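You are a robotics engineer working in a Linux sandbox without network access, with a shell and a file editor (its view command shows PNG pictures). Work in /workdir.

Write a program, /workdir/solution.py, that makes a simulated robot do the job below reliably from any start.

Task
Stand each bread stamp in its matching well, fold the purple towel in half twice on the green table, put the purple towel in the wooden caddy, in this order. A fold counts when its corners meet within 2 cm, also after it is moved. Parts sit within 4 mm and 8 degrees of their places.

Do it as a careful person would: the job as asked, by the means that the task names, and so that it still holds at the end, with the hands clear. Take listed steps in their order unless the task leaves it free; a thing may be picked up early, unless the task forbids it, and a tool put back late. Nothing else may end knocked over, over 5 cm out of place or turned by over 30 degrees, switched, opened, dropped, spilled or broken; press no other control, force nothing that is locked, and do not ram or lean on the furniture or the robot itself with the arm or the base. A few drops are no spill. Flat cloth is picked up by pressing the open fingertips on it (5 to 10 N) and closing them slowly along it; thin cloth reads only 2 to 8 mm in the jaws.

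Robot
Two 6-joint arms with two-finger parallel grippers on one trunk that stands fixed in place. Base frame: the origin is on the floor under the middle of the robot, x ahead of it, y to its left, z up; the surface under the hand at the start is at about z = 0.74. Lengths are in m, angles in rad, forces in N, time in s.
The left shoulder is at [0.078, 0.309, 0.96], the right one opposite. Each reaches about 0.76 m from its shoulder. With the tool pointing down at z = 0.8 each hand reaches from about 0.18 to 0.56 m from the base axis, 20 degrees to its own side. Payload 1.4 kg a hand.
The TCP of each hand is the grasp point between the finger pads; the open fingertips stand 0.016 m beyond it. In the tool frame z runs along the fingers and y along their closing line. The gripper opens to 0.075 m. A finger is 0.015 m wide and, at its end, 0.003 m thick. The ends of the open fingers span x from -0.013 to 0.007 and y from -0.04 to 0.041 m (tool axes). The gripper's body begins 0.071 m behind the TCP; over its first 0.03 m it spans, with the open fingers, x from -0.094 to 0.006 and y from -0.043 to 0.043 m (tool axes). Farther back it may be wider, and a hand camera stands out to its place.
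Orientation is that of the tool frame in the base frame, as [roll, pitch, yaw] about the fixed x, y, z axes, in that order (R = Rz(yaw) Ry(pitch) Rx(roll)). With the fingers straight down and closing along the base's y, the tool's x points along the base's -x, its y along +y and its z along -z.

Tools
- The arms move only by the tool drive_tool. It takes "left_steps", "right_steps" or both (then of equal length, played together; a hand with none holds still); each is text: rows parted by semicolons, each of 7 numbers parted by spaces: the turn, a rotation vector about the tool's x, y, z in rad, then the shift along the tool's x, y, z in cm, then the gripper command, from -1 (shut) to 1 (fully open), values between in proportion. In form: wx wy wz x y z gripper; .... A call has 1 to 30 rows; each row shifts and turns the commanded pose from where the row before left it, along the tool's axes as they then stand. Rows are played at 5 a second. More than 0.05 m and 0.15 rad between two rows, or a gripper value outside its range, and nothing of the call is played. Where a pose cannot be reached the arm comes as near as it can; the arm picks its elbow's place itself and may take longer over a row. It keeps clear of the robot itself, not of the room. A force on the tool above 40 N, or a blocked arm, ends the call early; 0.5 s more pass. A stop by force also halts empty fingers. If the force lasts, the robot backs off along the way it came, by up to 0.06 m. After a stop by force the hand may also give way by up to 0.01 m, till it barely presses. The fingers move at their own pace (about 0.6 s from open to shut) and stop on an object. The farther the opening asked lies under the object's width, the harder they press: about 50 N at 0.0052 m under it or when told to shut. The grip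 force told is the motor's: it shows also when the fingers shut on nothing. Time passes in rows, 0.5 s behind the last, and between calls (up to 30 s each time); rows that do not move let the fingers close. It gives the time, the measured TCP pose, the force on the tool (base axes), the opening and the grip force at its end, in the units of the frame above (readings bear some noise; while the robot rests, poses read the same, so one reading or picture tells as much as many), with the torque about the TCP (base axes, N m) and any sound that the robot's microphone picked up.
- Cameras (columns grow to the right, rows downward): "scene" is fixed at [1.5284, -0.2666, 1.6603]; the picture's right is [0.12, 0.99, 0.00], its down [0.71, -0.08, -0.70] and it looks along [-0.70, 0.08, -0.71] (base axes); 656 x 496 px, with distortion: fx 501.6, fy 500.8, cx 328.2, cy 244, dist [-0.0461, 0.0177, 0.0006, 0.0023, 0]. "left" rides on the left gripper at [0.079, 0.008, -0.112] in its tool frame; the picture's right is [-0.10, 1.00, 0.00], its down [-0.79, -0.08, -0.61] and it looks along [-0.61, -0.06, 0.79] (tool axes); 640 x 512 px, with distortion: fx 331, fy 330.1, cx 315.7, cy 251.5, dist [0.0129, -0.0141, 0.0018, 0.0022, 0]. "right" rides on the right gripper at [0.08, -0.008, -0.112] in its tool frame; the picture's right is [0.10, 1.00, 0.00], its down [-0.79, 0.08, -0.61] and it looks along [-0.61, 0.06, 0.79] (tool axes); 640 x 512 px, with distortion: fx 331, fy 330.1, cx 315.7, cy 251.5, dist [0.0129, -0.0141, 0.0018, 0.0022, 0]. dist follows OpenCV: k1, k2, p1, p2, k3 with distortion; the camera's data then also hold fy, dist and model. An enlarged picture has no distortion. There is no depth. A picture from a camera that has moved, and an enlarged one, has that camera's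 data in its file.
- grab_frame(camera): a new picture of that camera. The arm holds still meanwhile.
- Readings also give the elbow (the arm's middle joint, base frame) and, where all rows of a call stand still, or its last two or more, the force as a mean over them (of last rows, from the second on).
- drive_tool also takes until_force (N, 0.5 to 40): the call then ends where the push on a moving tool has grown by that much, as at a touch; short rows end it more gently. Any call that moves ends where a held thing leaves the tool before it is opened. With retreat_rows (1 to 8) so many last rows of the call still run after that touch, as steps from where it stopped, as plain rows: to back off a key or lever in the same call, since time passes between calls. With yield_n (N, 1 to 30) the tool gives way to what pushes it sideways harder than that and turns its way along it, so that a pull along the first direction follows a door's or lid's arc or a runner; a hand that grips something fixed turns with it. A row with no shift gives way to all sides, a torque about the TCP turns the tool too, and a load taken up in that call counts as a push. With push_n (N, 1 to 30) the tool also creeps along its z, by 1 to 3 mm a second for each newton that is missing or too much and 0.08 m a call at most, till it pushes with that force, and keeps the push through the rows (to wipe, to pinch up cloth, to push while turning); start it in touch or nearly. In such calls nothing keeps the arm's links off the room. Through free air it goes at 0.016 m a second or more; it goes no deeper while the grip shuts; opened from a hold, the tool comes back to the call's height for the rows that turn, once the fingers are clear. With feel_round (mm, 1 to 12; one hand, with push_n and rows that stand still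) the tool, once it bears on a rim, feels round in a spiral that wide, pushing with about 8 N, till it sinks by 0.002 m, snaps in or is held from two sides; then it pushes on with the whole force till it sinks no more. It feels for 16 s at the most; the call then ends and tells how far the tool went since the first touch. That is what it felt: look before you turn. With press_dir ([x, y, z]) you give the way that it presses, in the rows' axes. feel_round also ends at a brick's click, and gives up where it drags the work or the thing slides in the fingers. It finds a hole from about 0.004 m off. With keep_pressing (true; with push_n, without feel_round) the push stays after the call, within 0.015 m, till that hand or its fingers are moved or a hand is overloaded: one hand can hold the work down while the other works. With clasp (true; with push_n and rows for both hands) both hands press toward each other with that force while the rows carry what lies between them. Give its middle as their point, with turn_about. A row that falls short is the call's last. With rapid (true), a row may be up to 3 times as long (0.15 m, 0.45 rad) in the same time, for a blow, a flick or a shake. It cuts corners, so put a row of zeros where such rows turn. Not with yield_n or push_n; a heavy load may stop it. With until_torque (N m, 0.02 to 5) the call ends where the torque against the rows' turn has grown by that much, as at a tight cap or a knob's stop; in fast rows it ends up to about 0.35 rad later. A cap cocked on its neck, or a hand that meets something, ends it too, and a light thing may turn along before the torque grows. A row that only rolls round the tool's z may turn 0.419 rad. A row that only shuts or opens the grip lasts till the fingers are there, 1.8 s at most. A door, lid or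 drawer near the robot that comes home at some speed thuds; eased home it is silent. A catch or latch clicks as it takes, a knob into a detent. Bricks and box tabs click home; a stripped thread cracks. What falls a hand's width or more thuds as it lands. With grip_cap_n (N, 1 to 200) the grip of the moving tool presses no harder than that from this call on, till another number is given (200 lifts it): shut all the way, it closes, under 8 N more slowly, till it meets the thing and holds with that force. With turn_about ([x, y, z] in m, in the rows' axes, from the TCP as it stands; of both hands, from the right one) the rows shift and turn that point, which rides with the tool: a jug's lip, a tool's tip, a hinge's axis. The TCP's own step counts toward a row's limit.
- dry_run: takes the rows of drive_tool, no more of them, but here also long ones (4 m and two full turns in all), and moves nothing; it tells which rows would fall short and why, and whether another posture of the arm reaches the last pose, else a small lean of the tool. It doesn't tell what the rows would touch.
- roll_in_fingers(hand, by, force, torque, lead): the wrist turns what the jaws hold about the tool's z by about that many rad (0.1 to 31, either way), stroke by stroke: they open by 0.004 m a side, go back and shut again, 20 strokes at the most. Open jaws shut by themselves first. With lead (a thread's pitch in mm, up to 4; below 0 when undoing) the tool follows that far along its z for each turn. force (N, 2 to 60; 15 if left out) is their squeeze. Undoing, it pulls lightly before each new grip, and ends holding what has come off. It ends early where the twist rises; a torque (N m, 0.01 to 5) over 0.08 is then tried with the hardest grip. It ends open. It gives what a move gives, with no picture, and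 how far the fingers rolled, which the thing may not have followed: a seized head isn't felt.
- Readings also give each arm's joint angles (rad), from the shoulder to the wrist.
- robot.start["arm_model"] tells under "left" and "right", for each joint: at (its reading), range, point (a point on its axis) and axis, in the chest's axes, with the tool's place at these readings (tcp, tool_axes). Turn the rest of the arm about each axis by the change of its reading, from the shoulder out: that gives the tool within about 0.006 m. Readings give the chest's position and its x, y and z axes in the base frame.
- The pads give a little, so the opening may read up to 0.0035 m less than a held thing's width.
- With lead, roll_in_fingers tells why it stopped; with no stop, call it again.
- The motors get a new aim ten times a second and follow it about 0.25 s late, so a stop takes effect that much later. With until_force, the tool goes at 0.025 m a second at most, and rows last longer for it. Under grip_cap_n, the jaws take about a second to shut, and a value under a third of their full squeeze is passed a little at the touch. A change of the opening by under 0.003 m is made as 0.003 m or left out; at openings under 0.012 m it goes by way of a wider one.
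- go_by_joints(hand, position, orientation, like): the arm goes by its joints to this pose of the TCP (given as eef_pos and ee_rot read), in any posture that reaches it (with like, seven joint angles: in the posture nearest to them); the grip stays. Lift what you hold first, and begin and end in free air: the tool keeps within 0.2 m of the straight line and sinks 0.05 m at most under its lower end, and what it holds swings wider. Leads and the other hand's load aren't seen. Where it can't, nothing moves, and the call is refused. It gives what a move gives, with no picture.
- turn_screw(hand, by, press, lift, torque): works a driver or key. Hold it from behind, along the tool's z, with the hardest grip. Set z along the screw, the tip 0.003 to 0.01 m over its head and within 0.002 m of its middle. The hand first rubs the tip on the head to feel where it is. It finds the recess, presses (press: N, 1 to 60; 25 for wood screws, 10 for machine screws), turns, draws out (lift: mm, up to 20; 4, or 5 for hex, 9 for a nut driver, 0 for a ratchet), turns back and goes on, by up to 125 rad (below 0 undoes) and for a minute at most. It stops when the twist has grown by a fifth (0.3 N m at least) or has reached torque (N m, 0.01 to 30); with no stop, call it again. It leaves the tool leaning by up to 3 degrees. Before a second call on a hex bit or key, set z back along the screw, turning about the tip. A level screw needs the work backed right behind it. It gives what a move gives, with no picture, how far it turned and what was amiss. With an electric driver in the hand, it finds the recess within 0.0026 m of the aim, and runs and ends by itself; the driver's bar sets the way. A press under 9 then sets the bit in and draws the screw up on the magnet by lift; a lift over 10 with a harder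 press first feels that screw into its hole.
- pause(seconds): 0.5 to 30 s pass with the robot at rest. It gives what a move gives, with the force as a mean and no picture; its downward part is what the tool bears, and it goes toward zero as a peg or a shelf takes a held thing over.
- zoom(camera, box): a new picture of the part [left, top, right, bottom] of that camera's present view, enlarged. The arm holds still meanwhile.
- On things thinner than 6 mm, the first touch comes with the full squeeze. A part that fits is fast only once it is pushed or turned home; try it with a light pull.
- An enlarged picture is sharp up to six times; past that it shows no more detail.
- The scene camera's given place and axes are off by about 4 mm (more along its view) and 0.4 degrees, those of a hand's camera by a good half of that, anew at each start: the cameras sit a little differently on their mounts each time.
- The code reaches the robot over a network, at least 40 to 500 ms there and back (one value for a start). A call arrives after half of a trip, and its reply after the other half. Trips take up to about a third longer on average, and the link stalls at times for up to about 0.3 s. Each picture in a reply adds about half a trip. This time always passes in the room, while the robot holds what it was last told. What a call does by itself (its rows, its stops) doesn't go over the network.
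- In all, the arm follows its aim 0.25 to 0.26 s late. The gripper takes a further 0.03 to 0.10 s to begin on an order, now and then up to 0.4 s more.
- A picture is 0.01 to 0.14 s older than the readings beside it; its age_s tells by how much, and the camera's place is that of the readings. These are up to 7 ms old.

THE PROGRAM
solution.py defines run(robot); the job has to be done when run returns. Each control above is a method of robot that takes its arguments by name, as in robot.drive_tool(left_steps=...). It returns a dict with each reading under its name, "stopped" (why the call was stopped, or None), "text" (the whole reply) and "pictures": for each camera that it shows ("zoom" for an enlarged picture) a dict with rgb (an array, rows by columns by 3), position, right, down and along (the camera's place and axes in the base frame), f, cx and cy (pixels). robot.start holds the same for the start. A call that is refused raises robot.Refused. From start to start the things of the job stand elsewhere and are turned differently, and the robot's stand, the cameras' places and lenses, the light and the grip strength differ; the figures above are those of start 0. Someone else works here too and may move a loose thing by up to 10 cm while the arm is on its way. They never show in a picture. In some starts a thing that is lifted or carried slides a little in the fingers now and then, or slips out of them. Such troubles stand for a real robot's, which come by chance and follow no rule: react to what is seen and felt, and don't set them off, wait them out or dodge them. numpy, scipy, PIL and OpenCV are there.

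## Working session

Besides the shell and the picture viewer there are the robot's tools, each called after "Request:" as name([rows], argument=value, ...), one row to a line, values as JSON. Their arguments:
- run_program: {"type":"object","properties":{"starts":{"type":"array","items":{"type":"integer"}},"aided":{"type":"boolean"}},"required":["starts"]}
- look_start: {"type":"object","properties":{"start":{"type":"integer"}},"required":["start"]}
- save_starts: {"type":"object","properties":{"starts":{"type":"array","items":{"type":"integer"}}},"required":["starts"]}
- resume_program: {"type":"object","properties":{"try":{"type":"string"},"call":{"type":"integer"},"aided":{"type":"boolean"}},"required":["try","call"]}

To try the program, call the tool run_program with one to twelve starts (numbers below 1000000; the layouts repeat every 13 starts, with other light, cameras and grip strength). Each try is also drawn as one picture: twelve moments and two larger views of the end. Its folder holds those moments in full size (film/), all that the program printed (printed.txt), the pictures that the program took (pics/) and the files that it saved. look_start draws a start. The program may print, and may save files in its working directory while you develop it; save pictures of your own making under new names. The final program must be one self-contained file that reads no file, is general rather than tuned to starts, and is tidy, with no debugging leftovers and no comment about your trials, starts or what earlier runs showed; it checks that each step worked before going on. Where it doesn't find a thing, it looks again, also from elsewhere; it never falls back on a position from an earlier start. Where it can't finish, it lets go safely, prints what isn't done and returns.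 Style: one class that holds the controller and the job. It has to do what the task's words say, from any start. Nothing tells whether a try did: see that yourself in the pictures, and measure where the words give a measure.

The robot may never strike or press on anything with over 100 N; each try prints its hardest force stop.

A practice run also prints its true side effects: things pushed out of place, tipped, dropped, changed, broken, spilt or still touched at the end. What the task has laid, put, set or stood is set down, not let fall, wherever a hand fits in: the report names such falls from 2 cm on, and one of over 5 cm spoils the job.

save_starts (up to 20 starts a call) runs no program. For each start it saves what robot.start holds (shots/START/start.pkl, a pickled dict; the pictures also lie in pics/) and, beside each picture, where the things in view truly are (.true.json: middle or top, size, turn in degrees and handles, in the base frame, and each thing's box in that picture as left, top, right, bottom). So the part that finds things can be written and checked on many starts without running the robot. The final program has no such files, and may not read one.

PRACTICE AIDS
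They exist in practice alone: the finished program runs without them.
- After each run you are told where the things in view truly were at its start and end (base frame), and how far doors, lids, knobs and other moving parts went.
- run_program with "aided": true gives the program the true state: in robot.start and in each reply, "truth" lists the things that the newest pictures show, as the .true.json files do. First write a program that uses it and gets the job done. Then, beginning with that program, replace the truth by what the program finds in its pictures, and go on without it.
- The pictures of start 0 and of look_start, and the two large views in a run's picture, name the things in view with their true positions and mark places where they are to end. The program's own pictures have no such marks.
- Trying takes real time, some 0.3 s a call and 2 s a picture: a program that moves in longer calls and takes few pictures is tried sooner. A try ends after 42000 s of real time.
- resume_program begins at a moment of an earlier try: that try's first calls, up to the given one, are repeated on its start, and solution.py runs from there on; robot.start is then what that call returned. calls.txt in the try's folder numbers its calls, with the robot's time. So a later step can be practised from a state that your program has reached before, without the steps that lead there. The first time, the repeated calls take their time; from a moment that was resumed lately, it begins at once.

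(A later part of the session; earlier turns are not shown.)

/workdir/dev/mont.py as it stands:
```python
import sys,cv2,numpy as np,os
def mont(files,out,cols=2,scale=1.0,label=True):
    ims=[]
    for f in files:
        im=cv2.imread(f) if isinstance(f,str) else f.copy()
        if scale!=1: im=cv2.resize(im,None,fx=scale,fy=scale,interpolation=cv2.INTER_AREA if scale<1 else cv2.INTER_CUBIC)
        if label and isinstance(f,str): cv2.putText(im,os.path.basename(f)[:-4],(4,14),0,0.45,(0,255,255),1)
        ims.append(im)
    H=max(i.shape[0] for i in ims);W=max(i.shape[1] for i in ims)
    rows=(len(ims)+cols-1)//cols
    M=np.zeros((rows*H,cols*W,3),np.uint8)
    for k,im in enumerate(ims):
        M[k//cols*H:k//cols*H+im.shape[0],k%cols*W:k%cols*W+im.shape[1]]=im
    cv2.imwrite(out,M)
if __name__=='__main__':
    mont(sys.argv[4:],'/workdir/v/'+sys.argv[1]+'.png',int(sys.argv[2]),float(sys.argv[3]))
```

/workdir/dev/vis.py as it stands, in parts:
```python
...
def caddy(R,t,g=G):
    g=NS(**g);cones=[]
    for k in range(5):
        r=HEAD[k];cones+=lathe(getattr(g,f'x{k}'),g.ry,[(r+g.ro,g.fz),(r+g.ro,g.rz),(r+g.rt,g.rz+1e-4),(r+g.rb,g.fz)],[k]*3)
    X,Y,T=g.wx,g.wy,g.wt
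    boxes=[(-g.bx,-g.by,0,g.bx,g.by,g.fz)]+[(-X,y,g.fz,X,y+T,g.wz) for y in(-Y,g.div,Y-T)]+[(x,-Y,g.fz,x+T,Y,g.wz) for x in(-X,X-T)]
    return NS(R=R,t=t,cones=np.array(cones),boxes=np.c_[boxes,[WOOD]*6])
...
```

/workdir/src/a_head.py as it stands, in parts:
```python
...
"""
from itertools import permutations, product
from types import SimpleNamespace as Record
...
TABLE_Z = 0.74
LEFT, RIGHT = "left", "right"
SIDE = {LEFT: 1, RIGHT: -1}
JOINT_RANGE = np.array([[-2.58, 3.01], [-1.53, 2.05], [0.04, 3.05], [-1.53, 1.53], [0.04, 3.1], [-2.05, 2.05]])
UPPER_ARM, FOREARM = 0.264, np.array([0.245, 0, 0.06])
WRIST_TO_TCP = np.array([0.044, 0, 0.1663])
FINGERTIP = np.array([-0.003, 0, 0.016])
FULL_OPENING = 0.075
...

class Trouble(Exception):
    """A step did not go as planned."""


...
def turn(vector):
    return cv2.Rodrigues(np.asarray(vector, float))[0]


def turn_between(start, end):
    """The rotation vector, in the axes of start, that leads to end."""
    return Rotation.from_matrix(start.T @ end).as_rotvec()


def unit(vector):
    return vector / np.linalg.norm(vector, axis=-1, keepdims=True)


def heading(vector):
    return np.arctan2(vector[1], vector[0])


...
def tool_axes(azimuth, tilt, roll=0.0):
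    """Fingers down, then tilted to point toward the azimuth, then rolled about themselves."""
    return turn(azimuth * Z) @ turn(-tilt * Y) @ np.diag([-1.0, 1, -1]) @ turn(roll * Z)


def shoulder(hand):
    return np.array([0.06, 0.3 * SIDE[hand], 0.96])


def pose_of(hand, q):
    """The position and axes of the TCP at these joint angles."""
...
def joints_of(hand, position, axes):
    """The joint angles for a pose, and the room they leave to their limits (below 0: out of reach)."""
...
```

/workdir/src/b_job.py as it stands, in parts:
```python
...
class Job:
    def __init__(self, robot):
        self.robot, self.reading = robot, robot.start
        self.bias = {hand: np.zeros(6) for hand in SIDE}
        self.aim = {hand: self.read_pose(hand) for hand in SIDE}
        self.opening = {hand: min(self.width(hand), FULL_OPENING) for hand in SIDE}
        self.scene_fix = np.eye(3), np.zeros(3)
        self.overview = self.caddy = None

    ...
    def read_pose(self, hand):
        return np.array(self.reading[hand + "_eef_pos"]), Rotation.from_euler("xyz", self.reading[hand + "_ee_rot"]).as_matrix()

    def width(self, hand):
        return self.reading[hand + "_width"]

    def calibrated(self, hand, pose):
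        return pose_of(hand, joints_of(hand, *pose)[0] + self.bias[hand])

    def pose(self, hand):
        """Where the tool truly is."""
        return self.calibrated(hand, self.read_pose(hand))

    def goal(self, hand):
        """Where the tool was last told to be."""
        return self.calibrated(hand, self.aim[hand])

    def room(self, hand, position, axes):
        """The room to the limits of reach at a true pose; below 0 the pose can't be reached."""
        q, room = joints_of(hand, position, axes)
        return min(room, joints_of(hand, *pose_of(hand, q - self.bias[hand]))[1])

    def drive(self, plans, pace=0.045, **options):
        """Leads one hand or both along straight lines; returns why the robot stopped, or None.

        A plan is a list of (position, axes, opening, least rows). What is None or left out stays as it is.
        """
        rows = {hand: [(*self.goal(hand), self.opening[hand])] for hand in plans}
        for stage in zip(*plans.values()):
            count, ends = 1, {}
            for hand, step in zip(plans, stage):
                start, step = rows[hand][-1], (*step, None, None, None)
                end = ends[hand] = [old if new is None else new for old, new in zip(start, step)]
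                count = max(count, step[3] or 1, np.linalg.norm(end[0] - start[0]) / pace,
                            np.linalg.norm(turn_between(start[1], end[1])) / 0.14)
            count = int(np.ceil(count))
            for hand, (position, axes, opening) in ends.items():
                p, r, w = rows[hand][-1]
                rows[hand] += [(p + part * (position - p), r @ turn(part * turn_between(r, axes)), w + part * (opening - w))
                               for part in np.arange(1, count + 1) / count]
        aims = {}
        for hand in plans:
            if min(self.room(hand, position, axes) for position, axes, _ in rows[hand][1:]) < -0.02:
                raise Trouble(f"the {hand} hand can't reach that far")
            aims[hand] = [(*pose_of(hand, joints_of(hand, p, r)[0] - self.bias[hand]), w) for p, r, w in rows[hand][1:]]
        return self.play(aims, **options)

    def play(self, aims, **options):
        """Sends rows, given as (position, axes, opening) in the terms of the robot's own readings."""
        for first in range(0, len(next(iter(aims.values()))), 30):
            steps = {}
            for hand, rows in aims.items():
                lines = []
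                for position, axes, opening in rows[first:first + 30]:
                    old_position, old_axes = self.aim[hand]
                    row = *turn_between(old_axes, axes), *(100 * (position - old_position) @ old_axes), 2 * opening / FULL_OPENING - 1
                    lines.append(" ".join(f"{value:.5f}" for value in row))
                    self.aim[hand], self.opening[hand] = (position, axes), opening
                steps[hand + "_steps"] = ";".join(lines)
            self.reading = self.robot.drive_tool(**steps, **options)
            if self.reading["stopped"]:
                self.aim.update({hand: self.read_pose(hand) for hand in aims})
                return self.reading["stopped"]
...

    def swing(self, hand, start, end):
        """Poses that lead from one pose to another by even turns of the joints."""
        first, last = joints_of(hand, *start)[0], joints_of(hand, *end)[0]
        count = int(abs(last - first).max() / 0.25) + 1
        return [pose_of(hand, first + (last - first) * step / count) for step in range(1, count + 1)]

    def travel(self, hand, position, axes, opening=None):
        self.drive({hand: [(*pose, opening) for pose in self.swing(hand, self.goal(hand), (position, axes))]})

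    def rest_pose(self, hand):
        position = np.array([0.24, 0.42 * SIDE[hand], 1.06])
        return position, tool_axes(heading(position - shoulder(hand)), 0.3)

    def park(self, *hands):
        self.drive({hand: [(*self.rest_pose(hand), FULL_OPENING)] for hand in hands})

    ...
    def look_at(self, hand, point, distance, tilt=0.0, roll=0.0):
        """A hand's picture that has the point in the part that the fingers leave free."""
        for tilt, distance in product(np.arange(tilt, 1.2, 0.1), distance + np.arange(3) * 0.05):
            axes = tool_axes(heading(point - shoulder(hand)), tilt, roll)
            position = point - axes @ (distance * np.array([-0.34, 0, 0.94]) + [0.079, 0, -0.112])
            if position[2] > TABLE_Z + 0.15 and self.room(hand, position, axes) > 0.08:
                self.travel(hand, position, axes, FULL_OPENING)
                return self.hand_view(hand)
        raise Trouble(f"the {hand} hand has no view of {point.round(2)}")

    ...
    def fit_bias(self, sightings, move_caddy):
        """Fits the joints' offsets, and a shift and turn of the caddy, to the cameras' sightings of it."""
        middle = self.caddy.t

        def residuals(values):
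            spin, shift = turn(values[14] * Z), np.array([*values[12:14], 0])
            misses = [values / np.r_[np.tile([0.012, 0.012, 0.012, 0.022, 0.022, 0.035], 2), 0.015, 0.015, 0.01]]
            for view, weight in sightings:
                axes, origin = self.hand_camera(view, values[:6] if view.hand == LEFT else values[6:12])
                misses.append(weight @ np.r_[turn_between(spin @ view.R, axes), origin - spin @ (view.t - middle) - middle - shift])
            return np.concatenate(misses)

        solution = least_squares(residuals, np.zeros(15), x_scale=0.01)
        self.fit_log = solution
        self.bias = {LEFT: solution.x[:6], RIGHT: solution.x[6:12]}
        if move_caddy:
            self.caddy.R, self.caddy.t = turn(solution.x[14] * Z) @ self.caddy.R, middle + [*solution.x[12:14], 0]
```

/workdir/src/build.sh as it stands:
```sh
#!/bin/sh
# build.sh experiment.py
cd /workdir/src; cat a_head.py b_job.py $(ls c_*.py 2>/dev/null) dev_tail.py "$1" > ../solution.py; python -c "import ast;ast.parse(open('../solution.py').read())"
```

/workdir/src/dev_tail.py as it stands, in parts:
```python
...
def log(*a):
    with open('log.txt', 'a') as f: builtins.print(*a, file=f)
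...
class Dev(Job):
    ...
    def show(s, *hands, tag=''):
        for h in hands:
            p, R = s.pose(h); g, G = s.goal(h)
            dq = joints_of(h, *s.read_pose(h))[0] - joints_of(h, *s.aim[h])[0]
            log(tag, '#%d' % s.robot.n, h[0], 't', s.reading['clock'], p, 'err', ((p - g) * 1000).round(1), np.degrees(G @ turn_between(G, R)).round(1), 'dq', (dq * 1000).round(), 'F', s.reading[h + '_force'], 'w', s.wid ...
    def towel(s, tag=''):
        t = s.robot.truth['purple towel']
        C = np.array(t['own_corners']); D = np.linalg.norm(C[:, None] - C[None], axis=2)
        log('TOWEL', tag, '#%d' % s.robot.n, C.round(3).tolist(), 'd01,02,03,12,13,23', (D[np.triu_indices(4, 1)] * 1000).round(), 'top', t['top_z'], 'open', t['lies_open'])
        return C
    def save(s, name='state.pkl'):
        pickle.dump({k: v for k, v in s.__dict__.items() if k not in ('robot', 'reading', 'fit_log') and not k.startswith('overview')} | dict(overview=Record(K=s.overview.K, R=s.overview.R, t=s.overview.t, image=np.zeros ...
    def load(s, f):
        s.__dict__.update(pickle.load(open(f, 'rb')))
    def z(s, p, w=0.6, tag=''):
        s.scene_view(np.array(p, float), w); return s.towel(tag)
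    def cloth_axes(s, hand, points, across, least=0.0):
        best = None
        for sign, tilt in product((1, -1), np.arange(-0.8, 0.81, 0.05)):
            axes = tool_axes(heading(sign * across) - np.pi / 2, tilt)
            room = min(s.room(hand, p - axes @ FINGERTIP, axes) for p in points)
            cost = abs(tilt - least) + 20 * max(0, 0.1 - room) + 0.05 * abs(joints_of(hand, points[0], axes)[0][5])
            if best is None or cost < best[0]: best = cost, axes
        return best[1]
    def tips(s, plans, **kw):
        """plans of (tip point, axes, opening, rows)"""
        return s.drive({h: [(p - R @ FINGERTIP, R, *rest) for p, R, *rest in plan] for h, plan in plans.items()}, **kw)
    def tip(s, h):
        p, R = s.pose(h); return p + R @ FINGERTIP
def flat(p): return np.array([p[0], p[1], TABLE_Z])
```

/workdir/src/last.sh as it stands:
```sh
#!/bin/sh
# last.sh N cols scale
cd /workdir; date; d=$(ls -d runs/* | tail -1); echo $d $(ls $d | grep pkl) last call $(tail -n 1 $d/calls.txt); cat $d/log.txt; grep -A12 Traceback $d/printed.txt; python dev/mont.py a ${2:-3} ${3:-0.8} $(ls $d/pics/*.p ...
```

Request:
resume_program(try="011_start4", call=59, aided=true)

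```text
start 4: the program ran to its end; ended at 117 s after 15 calls; force stops 0; side effects: bc towel is still touched; picture: runs/012_start4/film.png
truly, at the start (base frame, m): wooden caddy middle [0.47, 0.19, 0.755], turned 90.0 degrees; smallest bread stamp middle [0.479, 0.393, 0.796], turned 92.0 degrees; small bread stamp middle [0.612, 0.427, 0.796], turned 101.0 degrees; medium bread stamp middle [0.342, 0.416, 0.796], turned -164.0 degrees; large bread stamp middle [0.418, 0.391, 0.796], turned 92.0 degrees; largest bread stamp middle [0.546, 0.395, 0.796], turned 92.0 degrees; purple towel middle [0.457, -0.304, 0.741], its own corners [[0.643, -0.087, 0.741], [0.329, -0.055, 0.742], [0.278, -0.513, 0.741], [0.593, -0.546, 0.74]], 100% lying open; green table top [0.67, 0.07, 0.74], turned 90.0 degrees; wooden caddy top [0.47, 0.154, 0.748], turned 90.0 degrees; stamp board middle [0.482, 0.393, 0.745], turned 92.0 degrees
truly, at the end (base frame, m): wooden caddy middle [0.47, 0.19, 0.755], turned 90.0 degrees; smallest bread stamp middle [0.479, 0.393, 0.796], turned 92.0 degrees; small bread stamp middle [0.612, 0.427, 0.796], turned 101.0 degrees; medium bread stamp middle [0.342, 0.416, 0.796], turned -164.0 degrees; large bread stamp middle [0.418, 0.391, 0.796], turned 92.0 degrees; largest bread stamp middle [0.546, 0.395, 0.796], turned 92.0 degrees; purple towel middle [0.393, -0.137, 0.821], its own corners [[0.38, -0.033, 0.805], [0.299, -0.08, 0.951], [0.356, -0.106, 0.741], [0.389, -0.106, 0.741]], 21% lying open; green table top [0.67, 0.07, 0.74], turned 90.0 degrees; wooden caddy top [0.47, 0.154, 0.748], turned 90.0 degrees
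```

```bash
cd /workdir/src; ./last.sh 7 4 0.7
```

```text
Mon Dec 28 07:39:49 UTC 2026
runs/012_start4 009_state.pkl 011_state.pkl 015_state.pkl last call 74 117.0 s zoom
TOWEL hang #2 [[0.342, 0.003, 0.764], [0.343, 0.005, 0.778], [0.371, -0.04, 0.782], [0.389, -0.025, 0.771]] d01,02,03,12,13,23 [14. 55. 55. 53. 55. 26.] top 1.009 open 0.08
TOWEL broom #4 [[0.33, -0.046, 0.741], [0.335, -0.041, 0.742], [0.358, -0.071, 0.741], [0.391, -0.065, 0.741]] d01,02,03,12,13,23 [ 7. 38. 64. 38. 61. 34.] top 0.938 open 0.14
TOWEL laid #6 [[0.322, -0.08, 0.741], [0.325, -0.091, 0.743], [0.348, -0.107, 0.741], [0.382, -0.103, 0.741]] d01,02,03,12,13,23 [12. 37. 64. 28. 58. 34.] top 0.784 open 0.28
TOWEL folded #9 [[0.322, -0.08, 0.741], [0.325, -0.091, 0.743], [0.348, -0.107, 0.741], [0.382, -0.103, 0.741]] d01,02,03,12,13,23 [12. 37. 64. 28. 58. 34.] top 0.783 open 0.28
tilt [ 0.435   0.     -0.9004]
pinch #12 l t 113.9 [ 0.4213 -0.1401  0.7644] err [10.6 -8.2 27.3] [-1.5 -2.9  0.3] dq [  1. -32. -34.  14.  25.  -2.] F [-1.9, 2.4, 7.0] w 0.0062 7.1
lift #14 l t 116.8 [ 0.363  -0.0973  1.0072] err [ 0.5  0.6 -6.5] [ 1.1  0.3 -0.1] dq [ 1. 15. -5.  6.  7. -4.] F [-5.4, 6.6, -5.1] w 0.0019 57.5
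TOWEL hang #15 [[0.379, -0.025, 0.807], [0.3, -0.072, 0.952], [0.356, -0.106, 0.741], [0.389, -0.106, 0.741]] d01,02,03,12,13,23 [172. 107. 105. 221. 232.  33.] top 1.003 open 0.2
real 265.02283692359924
```

View /workdir/v/a.png

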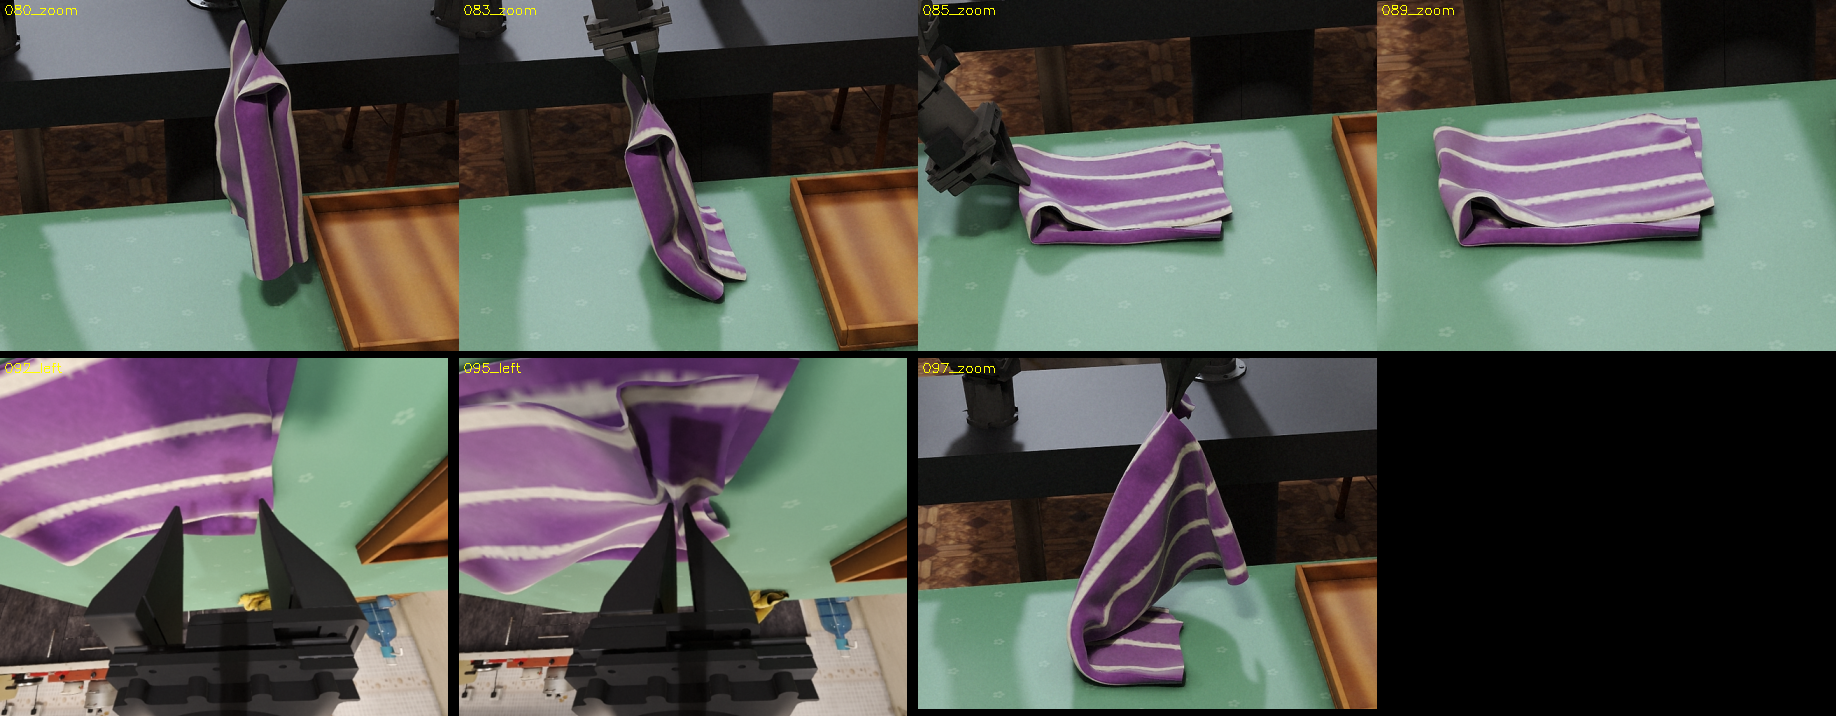

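```bash
cd /workdir/src; cat >> dev_tail.py <<'EOF'
def _leaned(s, h, p, base, room=0.1):
    way = np.cross(unit(flat(p) - flat(shoulder(h))), Z)
    for t in np.arange(0, 1.3, 0.02):
        R = turn(t * way) @ base
        if s.room(h, p - R @ FINGERTIP, R) > room: break
    return R
Dev.leaned = _leaned
def _pinch(s, M, A, gap, out=None, depth=0.018):
    d = {h: (out[h] if out else np.zeros(3)) for h in M}
    s.tips({h: [(M[h] + 0.007 * Z, A[h], gap), (M[h] - depth * Z, A[h], None, 3), (M[h] - depth * Z, A[h], None, 1),
                (M[h] - depth * Z - d[h] * (gap - 0.01) / 2, A[h], 0.01, 6), (M[h] - depth * Z - d[h] * (gap - 0.003) / 2, A[h], 0, 1), (M[h] - depth * Z - d[h] * (gap - 0.003) / 2, A[h], 0, 1)] for h in M})
    s.show(*M, tag='pinch')
Dev.pinch = _pinch
EOF
cat > e6.py <<'EOF'
def run(robot):
    j = Dev(robot); j.load('/workdir/runs/008_start4/018_state.pkl'); t0 = time.time()
    j.aim = {h: j.read_pose(h) for h in SIDE}
    j.off = j.caddy.t - flat(j.robot.truth['wooden caddy']['centre'])
    FL, NL, NR, FR = [flat(c) for c in j.towel('start') + j.off]
    ex, ey = unit(FL - NL + FR - NR), unit(NL - NR + FL - FR)
    M = {LEFT: (FL + NL) / 2 - 0.06 * ey, RIGHT: (FR + NR) / 2 + 0.06 * ey}
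    A = {h: j.cloth_axes(h, [M[h] + 0.03 * Z, M[h] - 0.02 * Z], ex) for h in SIDE}; log([A[h][:, 2] for h in SIDE])
    for h in (RIGHT, LEFT): j.travel(h, M[h] + 0.03 * Z - A[h] @ FINGERTIP, A[h], 0.045)
    j.pinch(M, A, 0.045)
    span = np.linalg.norm(M[LEFT] - M[RIGHT]); yl = j.caddy.t[1] - 0.18 - 0.06; Y0 = {LEFT: yl, RIGHT: yl - span}
    base = {h: tool_axes(np.sign(heading(-A[h][:, 0])) * np.pi / 2, 0) for h in SIDE}
    def go(pts, **kw):
        P = {h: [np.array([x, Y0[h], TABLE_Z + z]) for x, z in pts] for h in SIDE}
        log(j.tips({h: [(p, j.leaned(h, p, base[h])) for p in P[h]] for h in SIDE}, **kw)); j.show(*SIDE)
    j.tips({h: [(M[h] + 0.03 * Z, j.leaned(h, M[h] + 0.03 * Z, A[h]), None, 3)] for h in SIDE}); j.show(*SIDE, tag='lift')
    go([(0.50, 0.1), (0.53, 0.175)], pace=0.025); j.z([0.5, -0.22, 0.82], 0.6, 'hang'); j.Y0, j.base = Y0, base; j.save()
    go([(0.52, 0.145), (0.49, 0.125), (0.45, 0.115)], pace=0.012); j.z([0.46, -0.22, 0.8], 0.6, 'broom')
    go([(0.40, 0.08), (0.35, 0.04), (0.325, 0.018)], pace=0.018); j.z([0.42, -0.22, 0.76], 0.6, 'laid')
    G = {h: j.goal(h) for h in SIDE}
    j.drive({h: [(None, None, 0.03, 2), (G[h][0] - 0.03 * G[h][1][:, 2] + 0.03 * Z, None, None, 3)] for h in SIDE}); j.park(*SIDE)
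    j.z([0.42, -0.22, 0.74], 0.55, 'folded'); j.save(); log('real', time.time() - t0)
EOF
./build.sh e6.py
```

```text
(no output)
```

Request:
resume_program(try="009_start4", call=23, aided=true)

```text
start 4: the program ran to its end; ended at 78 s after 13 calls; force stops 0; side effects: none; picture: runs/013_start4/film.png
truly, at the start (base frame, m): wooden caddy middle [0.47, 0.19, 0.755], turned 90.0 degrees; smallest bread stamp middle [0.479, 0.393, 0.796], turned 92.0 degrees; small bread stamp middle [0.612, 0.427, 0.796], turned 101.0 degrees; medium bread stamp middle [0.342, 0.416, 0.796], turned -164.0 degrees; large bread stamp middle [0.418, 0.391, 0.796], turned 92.0 degrees; largest bread stamp middle [0.546, 0.395, 0.796], turned 92.0 degrees; purple towel middle [0.457, -0.304, 0.741], its own corners [[0.643, -0.087, 0.741], [0.329, -0.055, 0.742], [0.278, -0.513, 0.741], [0.593, -0.546, 0.74]], 100% lying open; green table top [0.67, 0.07, 0.74], turned 90.0 degrees; wooden caddy top [0.47, 0.154, 0.748], turned 90.0 degrees; stamp board middle [0.482, 0.393, 0.745], turned 92.0 degrees
truly, at the end (base frame, m): wooden caddy middle [0.47, 0.19, 0.755], turned 90.0 degrees; smallest bread stamp middle [0.479, 0.393, 0.796], turned 92.0 degrees; small bread stamp middle [0.612, 0.427, 0.796], turned 101.0 degrees; medium bread stamp middle [0.342, 0.416, 0.796], turned -164.0 degrees; large bread stamp middle [0.418, 0.391, 0.796], turned 92.0 degrees; largest bread stamp middle [0.546, 0.395, 0.796], turned 92.0 degrees; purple towel middle [0.491, -0.255, 0.741], its own corners [[0.687, -0.048, 0.741], [0.377, -0.001, 0.742], [0.303, -0.453, 0.741], [0.611, -0.503, 0.741]], 100% lying open; green table top [0.67, 0.07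, 0.74], turned 90.0 degrees; wooden caddy top [0.47, 0.154, 0.748], turned 90.0 degrees; stamp board middle [0.482, 0.393, 0.745], turned 92.0 degrees
```

```bash
cd /workdir/src; ./last.sh 4 4 0.7
```

```text
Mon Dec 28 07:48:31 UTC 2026
runs/013_start4 006_state.pkl 013_state.pkl last call 36 77.4 s zoom
TOWEL start #0 [[0.667, -0.042, 0.741], [0.354, 0.006, 0.742], [0.281, -0.449, 0.741], [0.594, -0.497, 0.741]] d01,02,03,12,13,23 [317. 561. 461. 461. 557. 317.] top 0.742 open 1.0
[array([-0.0977, -0.6368, -0.7648]), array([-0., -0., -1.])]
pinch #3 l t 61.2 [ 0.5156 -0.0767  0.7595] err [ 6.6 -9.3 27.2] [-2.9 -1.4 -0.2] dq [ -0. -42.  -5.  -5. -28.   7.] F [-1.0, -0.1, 4.6] w 0.0002 0.3
pinch #3 r t 61.2 [ 0.4588 -0.41    0.7525] err [ 5.2  3.4 14.5] [ 0.5 -0.5  0.3] dq [  8. -25. -20.  39. -11.   3.] F [-1.6, 0.0, 5.1] w 0.0 1.5
lift #4 l t 62.5 [ 0.505 -0.068  0.772] err [-4.1 -0.6 -8.3] [-0.2  1.3 -0. ] dq [  1.  15.   3.  -5. -14.   6.] F [-3.0, 0.5, -1.7] w 0.0002 0.1
lift #4 r t 62.5 [ 0.4561 -0.4074  0.7877] err [2.5 6.  1.7] [0.7 0.1 0.4] dq [ 12.   4. -12.  14. -11.   4.] F [-3.7, 1.1, -1.2] w 0.0 0.1
None
 #5 l t 65.1 [ 0.5221 -0.0462  0.9231] err [-1.9 -1.1 -5.1] [0.2 0.8 0.3] dq [  3.  16. -15.  13.  -1.   9.] F [-7.1, 5.2, -2.6] w 0.0002 0.0
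 #5 r t 65.1 [ 0.5316 -0.3887  0.9353] err [2.8 1.4 4.4] [-0.2 -0.5  0.2] dq [  5.   9. -33.  16.   1.   0.] F [-3.4, 1.5, -1.8] w 0.0 0.0
TOWEL hang #6 [[0.687, -0.048, 0.741], [0.377, -0.001, 0.742], [0.303, -0.453, 0.741], [0.611, -0.503, 0.741]] d01,02,03,12,13,23 [314. 558. 461. 458. 554. 312.] top 0.743 open 1.0
None
 #7 l t 68.2 [ 0.4496 -0.0468  0.8731] err [1.9 0.6 2.8] [-0.3 -0.4  0.1] dq [-3. -7.  4. -4.  0. -2.] F [5.8, -5.4, 1.3] w 0.0002 0.0
 #7 r t 68.2 [ 0.4534 -0.387   0.8725] err [3.4 3.4 1.5] [ 0.3  0.5 -0.1] dq [ 10.  17. -32.  26.  -2.  11.] F [4.4, -0.7, 0.9] w 0.0 0.1
TOWEL broom #8 [[0.687, -0.048, 0.741], [0.377, -0.001, 0.742], [0.303, -0.453, 0.741], [0.611, -0.503, 0.741]] d01,02,03,12,13,23 [314. 558. 461. 458. 554. 312.] top 0.743 open 1.0
None
 #9 l t 71.1 [ 0.326  -0.0476  0.7711] err [ 1.   2.  -2.9] [ 0.4  0.2 -0. ] dq [-4.  9. -4.  3.  1. -4.] F [1.5, -2.0, 0.0] w 0.0002 0.1
 #9 r t 71.1 [ 0.3281 -0.3874  0.7758] err [3.1 3.  1.8] [0.3 0.5 0.2] dq [ 13.   6. -19.  22.  -1.  10.] F [2.2, -0.3, -0.1] w 0.0 0.0
TOWEL laid #10 [[0.687, -0.048, 0.741], [0.377, -0.001, 0.742], [0.303, -0.453, 0.741], [0.611, -0.503, 0.741]] d01,02,03,12,13,23 [314. 558. 461. 458. 554. 312.] top 0.743 open 1.0
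TOWEL folded #13 [[0.687, -0.048, 0.741], [0.377, -0.001, 0.742], [0.303, -0.453, 0.741], [0.611, -0.503, 0.741]] d01,02,03,12,13,23 [314. 558. 461. 458. 554. 312.] top 0.743 open 1.0
real 269.13552355766296
```

View /workdir/v/a.png

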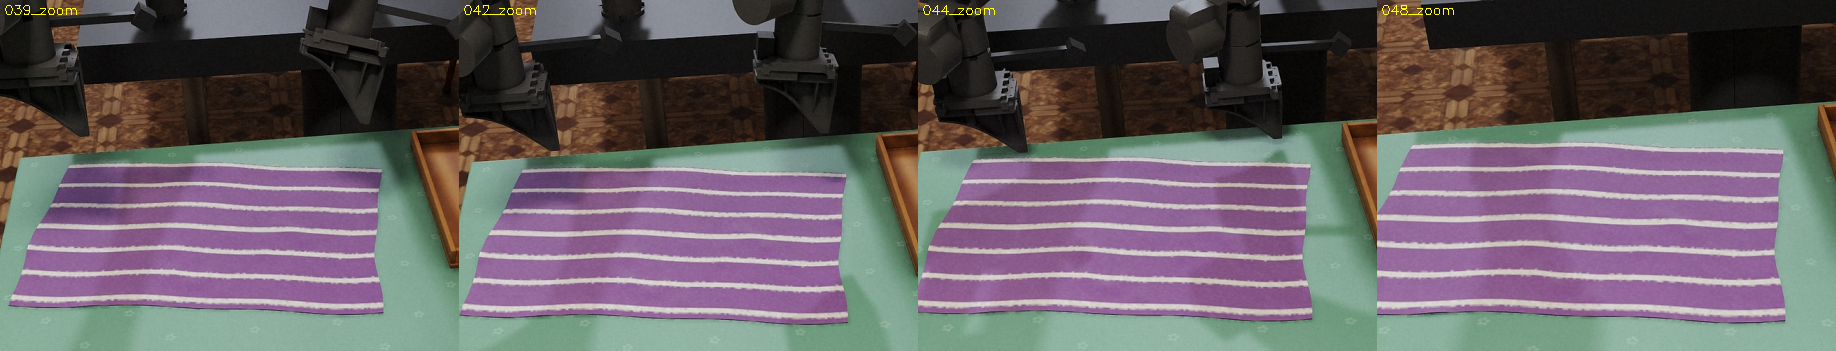

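```bash
cd /workdir/src; python - <<'EOF'
s=open('b_job.py').read()
a=s.index("    def goal(self, hand):");b=s.index("    def room(")
s=s[:a]+s[b:]
a=s.index("    def drive(self, plans");b=s.index("    def swing(")
s=s[:a]+'''    def drive(self, plans, pace=0.045, **options):
        """Leads one hand or both through lists of steps; returns why the robot stopped, or None."""
        rows = {hand: [self.goal[hand]] for hand in plans}
        for stage in zip(*plans.values()):
            count = 1
            for hand, wish in zip(plans, stage):
                start = rows[hand][-1]
                end = start._replace(**{name: value for name, value in wish._asdict().items() if value is not None})
                rows[hand].append(end)
                count = max(count, wish.rows or 1, np.linalg.norm(end.position - start.position) / pace + abs(end.push - start.push) / 4,
                            np.linalg.norm(turn_between(start.axes, end.axes)) / 0.135)
            for row in rows.values():
                row[-1:] = [between(*row[-2:], part) for part in np.linspace(0, 1, int(np.ceil(count)) + 1)[1:]]
        for hand, row in rows.items():
            if min(self.room(hand, step.position, step.axes) for step in row[1:]) < -0.02:
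                raise Trouble(f"the {hand} hand can't reach that far")
        for first in range(1, len(row), 30):
            steps = {hand + "_steps": ";".join(self.row_to(hand, step) for step in row[first:first + 30]) for hand, row in rows.items()}
            self.reading = self.robot.drive_tool(**steps, **options)
            if self.reading["stopped"]:
                for hand in plans:
                    self.take_over(hand)
                return self.reading["stopped"]
        return None

    def row_to(self, hand, step):
        """The row that leads on to a step. To push down, the soft joints are aimed as far past it as they will yield."""
        q = joints_of(hand, step.position, step.axes)[0]
        if step.push:
            heights = np.array([fingertips(*pose_of(hand, q + 1e-4 * one))[2] for one in np.eye(7, 6)])
            q = q - step.push * (heights[:6] - heights[6]) / 1e-4 / JOINT_STIFFNESS
        (position, axes), (old_position, old_axes) = pose_of(hand, q - self.bias[hand]), self.aim[hand]
        self.aim[hand], self.goal[hand] = (position, axes), step
        row = *turn_between(old_axes, axes), *(100 * (position - old_position) @ old_axes), 2 * step.opening / FULL_OPENING - 1
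        return " ".join(f"{value:.5f}" for value in row)

    def take_over(self, hand):
        """Goes on from where the tool is, as the robot does after a stop."""
        self.aim[hand] = self.read_pose(hand)
        self.goal[hand] = Step(*self.pose(hand), self.goal[hand].opening, 0.0)

'''+s[b:]
s=s.replace('''        self.opening = {hand: min(self.width(hand), FULL_OPENING) for hand in SIDE}
''','''        self.goal = {hand: Step(*self.aim[hand], FULL_OPENING, 0.0) for hand in SIDE}
''')
s=s.replace("self.drive({hand: [(*pose, opening) for pose in self.swing(hand, self.goal(hand), (position, axes))]})","self.drive({hand: [Step(*pose, opening) for pose in self.swing(hand, self.goal[hand][:2], (position, axes))]})")
s=s.replace("[(*self.rest_pose(hand), FULL_OPENING)]","[Step(*self.rest_pose(hand), FULL_OPENING)]")
s=s.replace('''        if move_caddy:
''','''        for hand in SIDE:
            self.goal[hand] = Step(*self.calibrated(hand, self.aim[hand]), *self.goal[hand][2:])
        if move_caddy:
''')
open('b_job.py','w').write(s)
s=open('a_head.py').read()
s=s.replace("from itertools import","from collections import namedtuple\nfrom itertools import")
s=s.replace("UPPER_ARM, FOREARM =","JOINT_STIFFNESS = np.array([80, 80, 80, 10, 10, 10])  # N m per rad\nUPPER_ARM, FOREARM =")
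s=s.replace('''class Trouble(''','''# A stage of a move: the TCP's pose, the jaws' opening, a downward push in N and the least number of
# rows to take for it. What is None stays as it was.
Step = namedtuple("Step", "position axes opening push rows", defaults=[None] * 5)


class Trouble(''')
s=s.replace('''def shoulder(hand):''','''def fingertips(position, axes):
    return position + axes @ FINGERTIP


def tips_at(point, axes, *rest, **named):
    """The step that brings the middle of the fingertips to a point."""
    return Step(point - axes @ FINGERTIP, axes, *rest, **named)


def between(start, end, part):
    position, opening, push = (old + part * (new - old) for old, new in
                               ((start.position, end.position), (start.opening, end.opening), (start.push, end.push)))
    return Step(position, start.axes @ turn(part * turn_between(start.axes, end.axes)), opening, push)


def shoulder(hand):''')
open('a_head.py','w').write(s)
s=open('dev_tail.py').read()
s=s.replace("g, G = s.goal(h)","g, G = s.goal[h][:2]")
a=s.index("    def tips(s");b=s.index("    def tip(s")
s=s[:a]+s[b:]
s=s[:s.index("def _pinch")]
s=s.replace("        s.__dict__.update(pickle.load(open(f, 'rb')))","""        d = pickle.load(open(f, 'rb')); s.__dict__.update(d)
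        if 'goal' not in d: s.goal = {h: Step(*s.calibrated(h, s.aim[h]), s.opening[h], 0.0) for h in SIDE}
        else: s.goal = {h: Step(*g) for h, g in d['goal'].items()}""")
s=s.replace("| dict(overview=","| dict(goal={h: tuple(g) for h, g in s.goal.items()}, overview=")
s+='''def _pinch(s, M, A, gap, out=None, F=9.0, cap=30):
    d = {h: (out[h] if out else np.zeros(3)) for h in M}
    s.drive({h: [tips_at(M[h] + 0.005 * Z, A[h], gap), tips_at(M[h] - 0.002 * Z, A[h], push=F, rows=4)] for h in M}); s.show(*M, tag='press')
    s.drive({h: [tips_at(M[h] - 0.002 * Z - d[h] * (gap - 0.008) / 2, A[h], 0.008, rows=6), tips_at(M[h] - 0.002 * Z - d[h] * (gap - 0.003) / 2, A[h], 0.0), Step(rows=2)] for h in M}, grip_cap_n=cap)
    s.show(*M, tag='pinch')
Dev.pinch = _pinch
'''
open('dev_tail.py','w').write(s)
EOF
cat > e6.py <<'EOF'
def run(robot):
    j = Dev(robot); j.load('/workdir/runs/008_start4/018_state.pkl'); t0 = time.time()
    j.take_over(RIGHT)
    j.off = j.caddy.t - flat(j.robot.truth['wooden caddy']['centre'])
    FL, NL, NR, FR = [flat(c) for c in j.towel('start') + j.off]
    ex, ey = unit(FL - NL + FR - NR), unit(NL - NR + FL - FR)
    M = {LEFT: (FL + NL) / 2 - 0.05 * ey, RIGHT: (FR + NR) / 2 + 0.05 * ey}
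    A = {h: j.cloth_axes(h, [M[h] + 0.03 * Z, M[h] - 0.02 * Z], ex) for h in SIDE}; log([A[h][:, 2] for h in SIDE])
    j.drive({h: [tips_at(M[h] + 0.1 * Z, j.leaned(h, M[h] + 0.1 * Z, A[h]), 0.05), tips_at(M[h] + 0.03 * Z, A[h])] for h in SIDE})
    j.pinch(M, A, 0.05)
    span = np.linalg.norm(M[LEFT] - M[RIGHT]); yl = j.caddy.t[1] - 0.18 - 0.05; Y0 = {LEFT: yl, RIGHT: yl - span}
    base = {h: tool_axes(np.sign(heading(-A[h][:, 0])) * np.pi / 2, 0) for h in SIDE}
    def go(pts, **kw):
        P = {h: [np.array([x, Y0[h], TABLE_Z + z]) for x, z in pts] for h in SIDE}
        log(j.drive({h: [tips_at(p, j.leaned(h, p, base[h])) for p in P[h]] for h in SIDE}, **kw)); j.show(*SIDE)
    j.drive({h: [Step(push=0), tips_at(M[h] + 0.03 * Z, j.leaned(h, M[h] + 0.03 * Z, A[h]), rows=2)] for h in SIDE}); j.show(*SIDE, tag='lift')
    if min(j.width(h) for h in SIDE) < 0.001: j.z([0.5, -0.22, 0.76], 0.6, 'miss'); return
    go([(0.50, 0.1), (0.53, 0.175)], pace=0.025); j.z([0.5, -0.22, 0.82], 0.6, 'hang'); j.Y0, j.base = Y0, base; j.save()
    go([(0.52, 0.145), (0.49, 0.125), (0.45, 0.115)], pace=0.012); j.z([0.46, -0.22, 0.8], 0.6, 'broom')
    go([(0.40, 0.08), (0.35, 0.04), (0.325, 0.018)], pace=0.018); j.z([0.42, -0.22, 0.76], 0.6, 'laid')
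    G = dict(j.goal)
    j.drive({h: [Step(opening=0.03, rows=2), Step(G[h][0] - 0.03 * G[h][1][:, 2] + 0.03 * Z, rows=3)] for h in SIDE}); j.park(*SIDE)
    j.z([0.42, -0.22, 0.74], 0.55, 'folded'); j.save(); log('real', time.time() - t0)
EOF
./build.sh e6.py
```

```text
(no output)
```

Request:
resume_program(try="009_start4", call=23, aided=true)

```text
start 4: the program crashed; ended at 40 s after 0 calls; force stops 0; side effects: none; picture: runs/014_start4/film.png
truly, at the start (base frame, m): wooden caddy middle [0.47, 0.19, 0.755], turned 90.0 degrees; smallest bread stamp middle [0.479, 0.393, 0.796], turned 92.0 degrees; small bread stamp middle [0.612, 0.427, 0.796], turned 101.0 degrees; medium bread stamp middle [0.342, 0.416, 0.796], turned -164.0 degrees; large bread stamp middle [0.418, 0.391, 0.796], turned 92.0 degrees; largest bread stamp middle [0.546, 0.395, 0.796], turned 92.0 degrees; purple towel middle [0.457, -0.304, 0.741], its own corners [[0.643, -0.087, 0.741], [0.329, -0.055, 0.742], [0.278, -0.513, 0.741], [0.593, -0.546, 0.74]], 100% lying open; green table top [0.67, 0.07, 0.74], turned 90.0 degrees; wooden caddy top [0.47, 0.154, 0.748], turned 90.0 degrees; stamp board middle [0.482, 0.393, 0.745], turned 92.0 degrees
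truly, at the end (base frame, m): wooden caddy middle [0.47, 0.19, 0.755], turned 90.0 degrees; smallest bread stamp middle [0.479, 0.393, 0.796], turned 92.0 degrees; small bread stamp middle [0.612, 0.427, 0.796], turned 101.0 degrees; medium bread stamp middle [0.342, 0.416, 0.796], turned -164.0 degrees; large bread stamp middle [0.418, 0.391, 0.796], turned 92.0 degrees; largest bread stamp middle [0.546, 0.395, 0.796], turned 92.0 degrees; purple towel middle [0.47, -0.249, 0.741], its own corners [[0.667, -0.042, 0.741], [0.354, 0.006, 0.742], [0.281, -0.449, 0.741], [0.594, -0.497, 0.741]], 100% lying open; green table top [0.67, 0.07, 0.74], turned 90.0 degrees; wooden caddy top [0.47, 0.154, 0.748], turned 90.0 degrees; stamp board middle [0.482, 0.393, 0.745], turned 92.0 degrees; yellow t-shirt middle [0.917, -0.039, 0.772], its own corners (two of the hem, then the upper outer ends) [[0.996, -0.035, 0.741], [0.924, -0.043, 0.741], [0.868, 0.059, 0.741], [0.972, -0.116, 0.741]], the middle of its top edge [0.833, -0.016, 0.745], 21% lying open
Traceback (most recent call last):
  File "solution.py", line 642, in run
    j.drive({h: [tips_at(M[h] + 0.1 * Z, j.leaned(h, M[h] + 0.1 * Z, A[h]), 0.05), tips_at(M[h] + 0.03 * Z, A[h])] for h in SIDE})
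    ~~~~~~~^^^^^^^^^^^^^^^^^^^^^^^^^^^^^^^^^^^^^^^^^^^^^^^^^^^^^^^^^^^^^^^^^^^^^^^^^^^^^^^^^^^^^^^^^^^^^^^^^^^^^^^^^^^^^^^^^^^^^^^
  File "solution.py", line 435, in drive
    raise Trouble(f"the {hand} hand can't reach that far")
<run_path>.Trouble: the right hand can't reach that far
```

```bash
cd /workdir/src; ./last.sh 4 4 0.7
```

```text
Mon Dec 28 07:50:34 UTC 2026
runs/014_start4 last call 23 40.3 s zoom
TOWEL start #0 [[0.667, -0.042, 0.741], [0.354, 0.006, 0.742], [0.281, -0.449, 0.741], [0.594, -0.497, 0.741]] d01,02,03,12,13,23 [317. 561. 461. 461. 557. 317.] top 0.742 open 1.0
[array([-0.0727, -0.4739, -0.8776]), array([-0., -0., -1.])]
Traceback (most recent call last):
  File "solution.py", line 642, in run
    j.drive({h: [tips_at(M[h] + 0.1 * Z, j.leaned(h, M[h] + 0.1 * Z, A[h]), 0.05), tips_at(M[h] + 0.03 * Z, A[h])] for h in SIDE})
    ~~~~~~~^^^^^^^^^^^^^^^^^^^^^^^^^^^^^^^^^^^^^^^^^^^^^^^^^^^^^^^^^^^^^^^^^^^^^^^^^^^^^^^^^^^^^^^^^^^^^^^^^^^^^^^^^^^^^^^^^^^^^^^
  File "solution.py", line 435, in drive
    raise Trouble(f"the {hand} hand can't reach that far")
<run_path>.Trouble: the right hand can't reach that far
```

View /workdir/v/a.png

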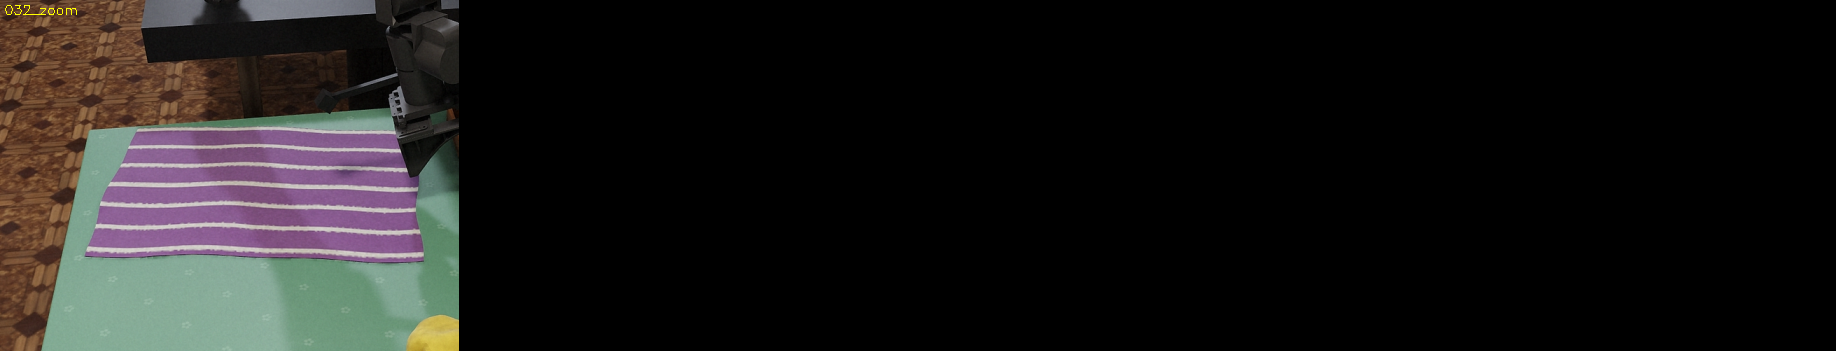

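```bash
cd /workdir/src; python - <<'EOF'
s=open('b_job.py').read()
a=s.index("    def swing(");b=s.index("    def rest_pose(")
s=s[:a]+'''    def swing(self, targets):
        """Steps that lead each hand to its target by even turns of the joints."""
        joints = {hand: [joints_of(hand, *step[:2])[0] for step in (self.goal[hand], target)] for hand, target in targets.items()}
        count = int(max(abs(last - first).max() for first, last in joints.values()) / 0.25) + 2
        return {hand: [Step(*pose_of(hand, q), targets[hand].opening) for q in np.linspace(first, last, count)[1:]]
                for hand, (first, last) in joints.items()}

'''+s[b:]
s=s.replace("self.drive({hand: [Step(*self.rest_pose(hand), FULL_OPENING)] for hand in hands})","self.drive(self.swing({hand: Step(*self.rest_pose(hand), FULL_OPENING) for hand in hands}))")
s=s.replace("self.travel(hand, position, axes, FULL_OPENING)","self.drive(self.swing({hand: Step(position, axes, FULL_OPENING)}))")
open('b_job.py','w').write(s)
s=open('e6.py').read()
s=s.replace("j.drive({h: [tips_at(M[h] + 0.1 * Z, j.leaned(h, M[h] + 0.1 * Z, A[h]), 0.05), tips_at(M[h] + 0.03 * Z, A[h])] for h in SIDE})","j.drive(j.swing({h: tips_at(M[h] + 0.03 * Z, A[h], 0.05) for h in SIDE}))")
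open('e6.py','w').write(s)
EOF
./build.sh e6.py
```

```text
(no output)
```

Request:
resume_program(try="009_start4", call=23, aided=true)

```text
start 4: the program ran to its end; ended at 59 s after 5 calls; force stops 0; side effects: bc towel is still touched; picture: runs/015_start4/film.png
truly, at the start (base frame, m): wooden caddy middle [0.47, 0.19, 0.755], turned 90.0 degrees; smallest bread stamp middle [0.479, 0.393, 0.796], turned 92.0 degrees; small bread stamp middle [0.612, 0.427, 0.796], turned 101.0 degrees; medium bread stamp middle [0.342, 0.416, 0.796], turned -164.0 degrees; large bread stamp middle [0.418, 0.391, 0.796], turned 92.0 degrees; largest bread stamp middle [0.546, 0.395, 0.796], turned 92.0 degrees; purple towel middle [0.457, -0.304, 0.741], its own corners [[0.643, -0.087, 0.741], [0.329, -0.055, 0.742], [0.278, -0.513, 0.741], [0.593, -0.546, 0.74]], 100% lying open; green table top [0.67, 0.07, 0.74], turned 90.0 degrees; wooden caddy top [0.47, 0.154, 0.748], turned 90.0 degrees; stamp board middle [0.482, 0.393, 0.745], turned 92.0 degrees
truly, at the end (base frame, m): wooden caddy middle [0.474, 0.191, 0.755], turned 91.0 degrees; smallest bread stamp middle [0.479, 0.393, 0.796], turned 92.0 degrees; small bread stamp middle [0.612, 0.427, 0.796], turned 101.0 degrees; medium bread stamp middle [0.342, 0.416, 0.796], turned -164.0 degrees; large bread stamp middle [0.418, 0.391, 0.796], turned 92.0 degrees; largest bread stamp middle [0.546, 0.395, 0.796], turned 92.0 degrees; purple towel middle [0.469, -0.258, 0.744], its own corners [[0.656, -0.046, 0.741], [0.341, -0.013, 0.742], [0.316, -0.472, 0.741], [0.576, -0.501, 0.741]], 94% lying open; green table top [0.67, 0.07, 0.74], turned 90.0 degrees; wooden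 caddy top [0.475, 0.155, 0.748], turned 91.0 degrees; yellow t-shirt middle [0.917, -0.039, 0.772], its own corners (two of the hem, then the upper outer ends) [[0.996, -0.035, 0.741], [0.924, -0.043, 0.741], [0.868, 0.059, 0.741], [0.972, -0.116, 0.741]], the middle of its top edge [0.833, -0.016, 0.745], 21% lying open
```

```bash
cd /workdir/src; ./last.sh 4 4 0.7
```

```text
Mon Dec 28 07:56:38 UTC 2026
runs/015_start4 last call 28 58.6 s zoom
TOWEL start #0 [[0.667, -0.042, 0.741], [0.354, 0.006, 0.742], [0.281, -0.449, 0.741], [0.594, -0.497, 0.741]] d01,02,03,12,13,23 [317. 561. 461. 461. 557. 317.] top 0.742 open 1.0
[array([-0.0727, -0.4739, -0.8776]), array([-0., -0., -1.])]
press #2 l t 48.7 [ 0.5162 -0.0597  0.7636] err [ 6.7  5.2 10.1] [ 2.2 -1.   1.5] dq [ -3. -88. -39. -21. -58.  17.] F [6.6, -4.2, 13.6] w 0.0502 0.1
press #2 r t 48.7 [ 0.449  -0.4204  0.7522] err [-3.   2.8 -1.8] [0.  1.2 0.5] dq [  7. -36. -29.  29. -28.  -1.] F [-3.8, 1.5, 7.4] w 0.0499 0.0
  TEXT 3 stopped in row 6 (right hand): the held thing left the tool; the commanded pose is now the measured one
pinch #3 l t 57.0 [ 0.5075 -0.0581  0.7638] err [0. 0. 0.] [0. 0. 0.] dq [0. 0. 0. 0. 0. 0.] F [2.7, -1.8, -0.9] w 0.0071 0.0
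pinch #3 r t 57.0 [ 0.4518 -0.4191  0.7547] err [0. 0. 0.] [0. 0. 0.] dq [0. 0. 0. 0. 0. 0.] F [0.2, -1.0, -1.0] w 0.0078 0.1
lift #4 l t 58.5 [ 0.5058 -0.0621  0.7723] err [ -3.7   2.8 -13.2] [ 1.2  0.4 -0.2] dq [  2.  12.  20. -14.  16.  -4.] F [-7.0, 1.7, 0.5] w 0.0 0.1
lift #4 r t 58.5 [ 0.451  -0.4225  0.7799] err [-1.   0.7 -6.1] [-0.2  0.5  0.1] dq [  3.  13.   4. -10.   6.   1.] F [-4.0, 1.9, 0.4] w 0.0022 29.9
TOWEL miss #5 [[0.656, -0.046, 0.741], [0.341, -0.013, 0.742], [0.316, -0.472, 0.741], [0.576, -0.501, 0.741]] d01,02,03,12,13,23 [317. 545. 462. 460. 542. 262.] top 0.786 open 0.94
```

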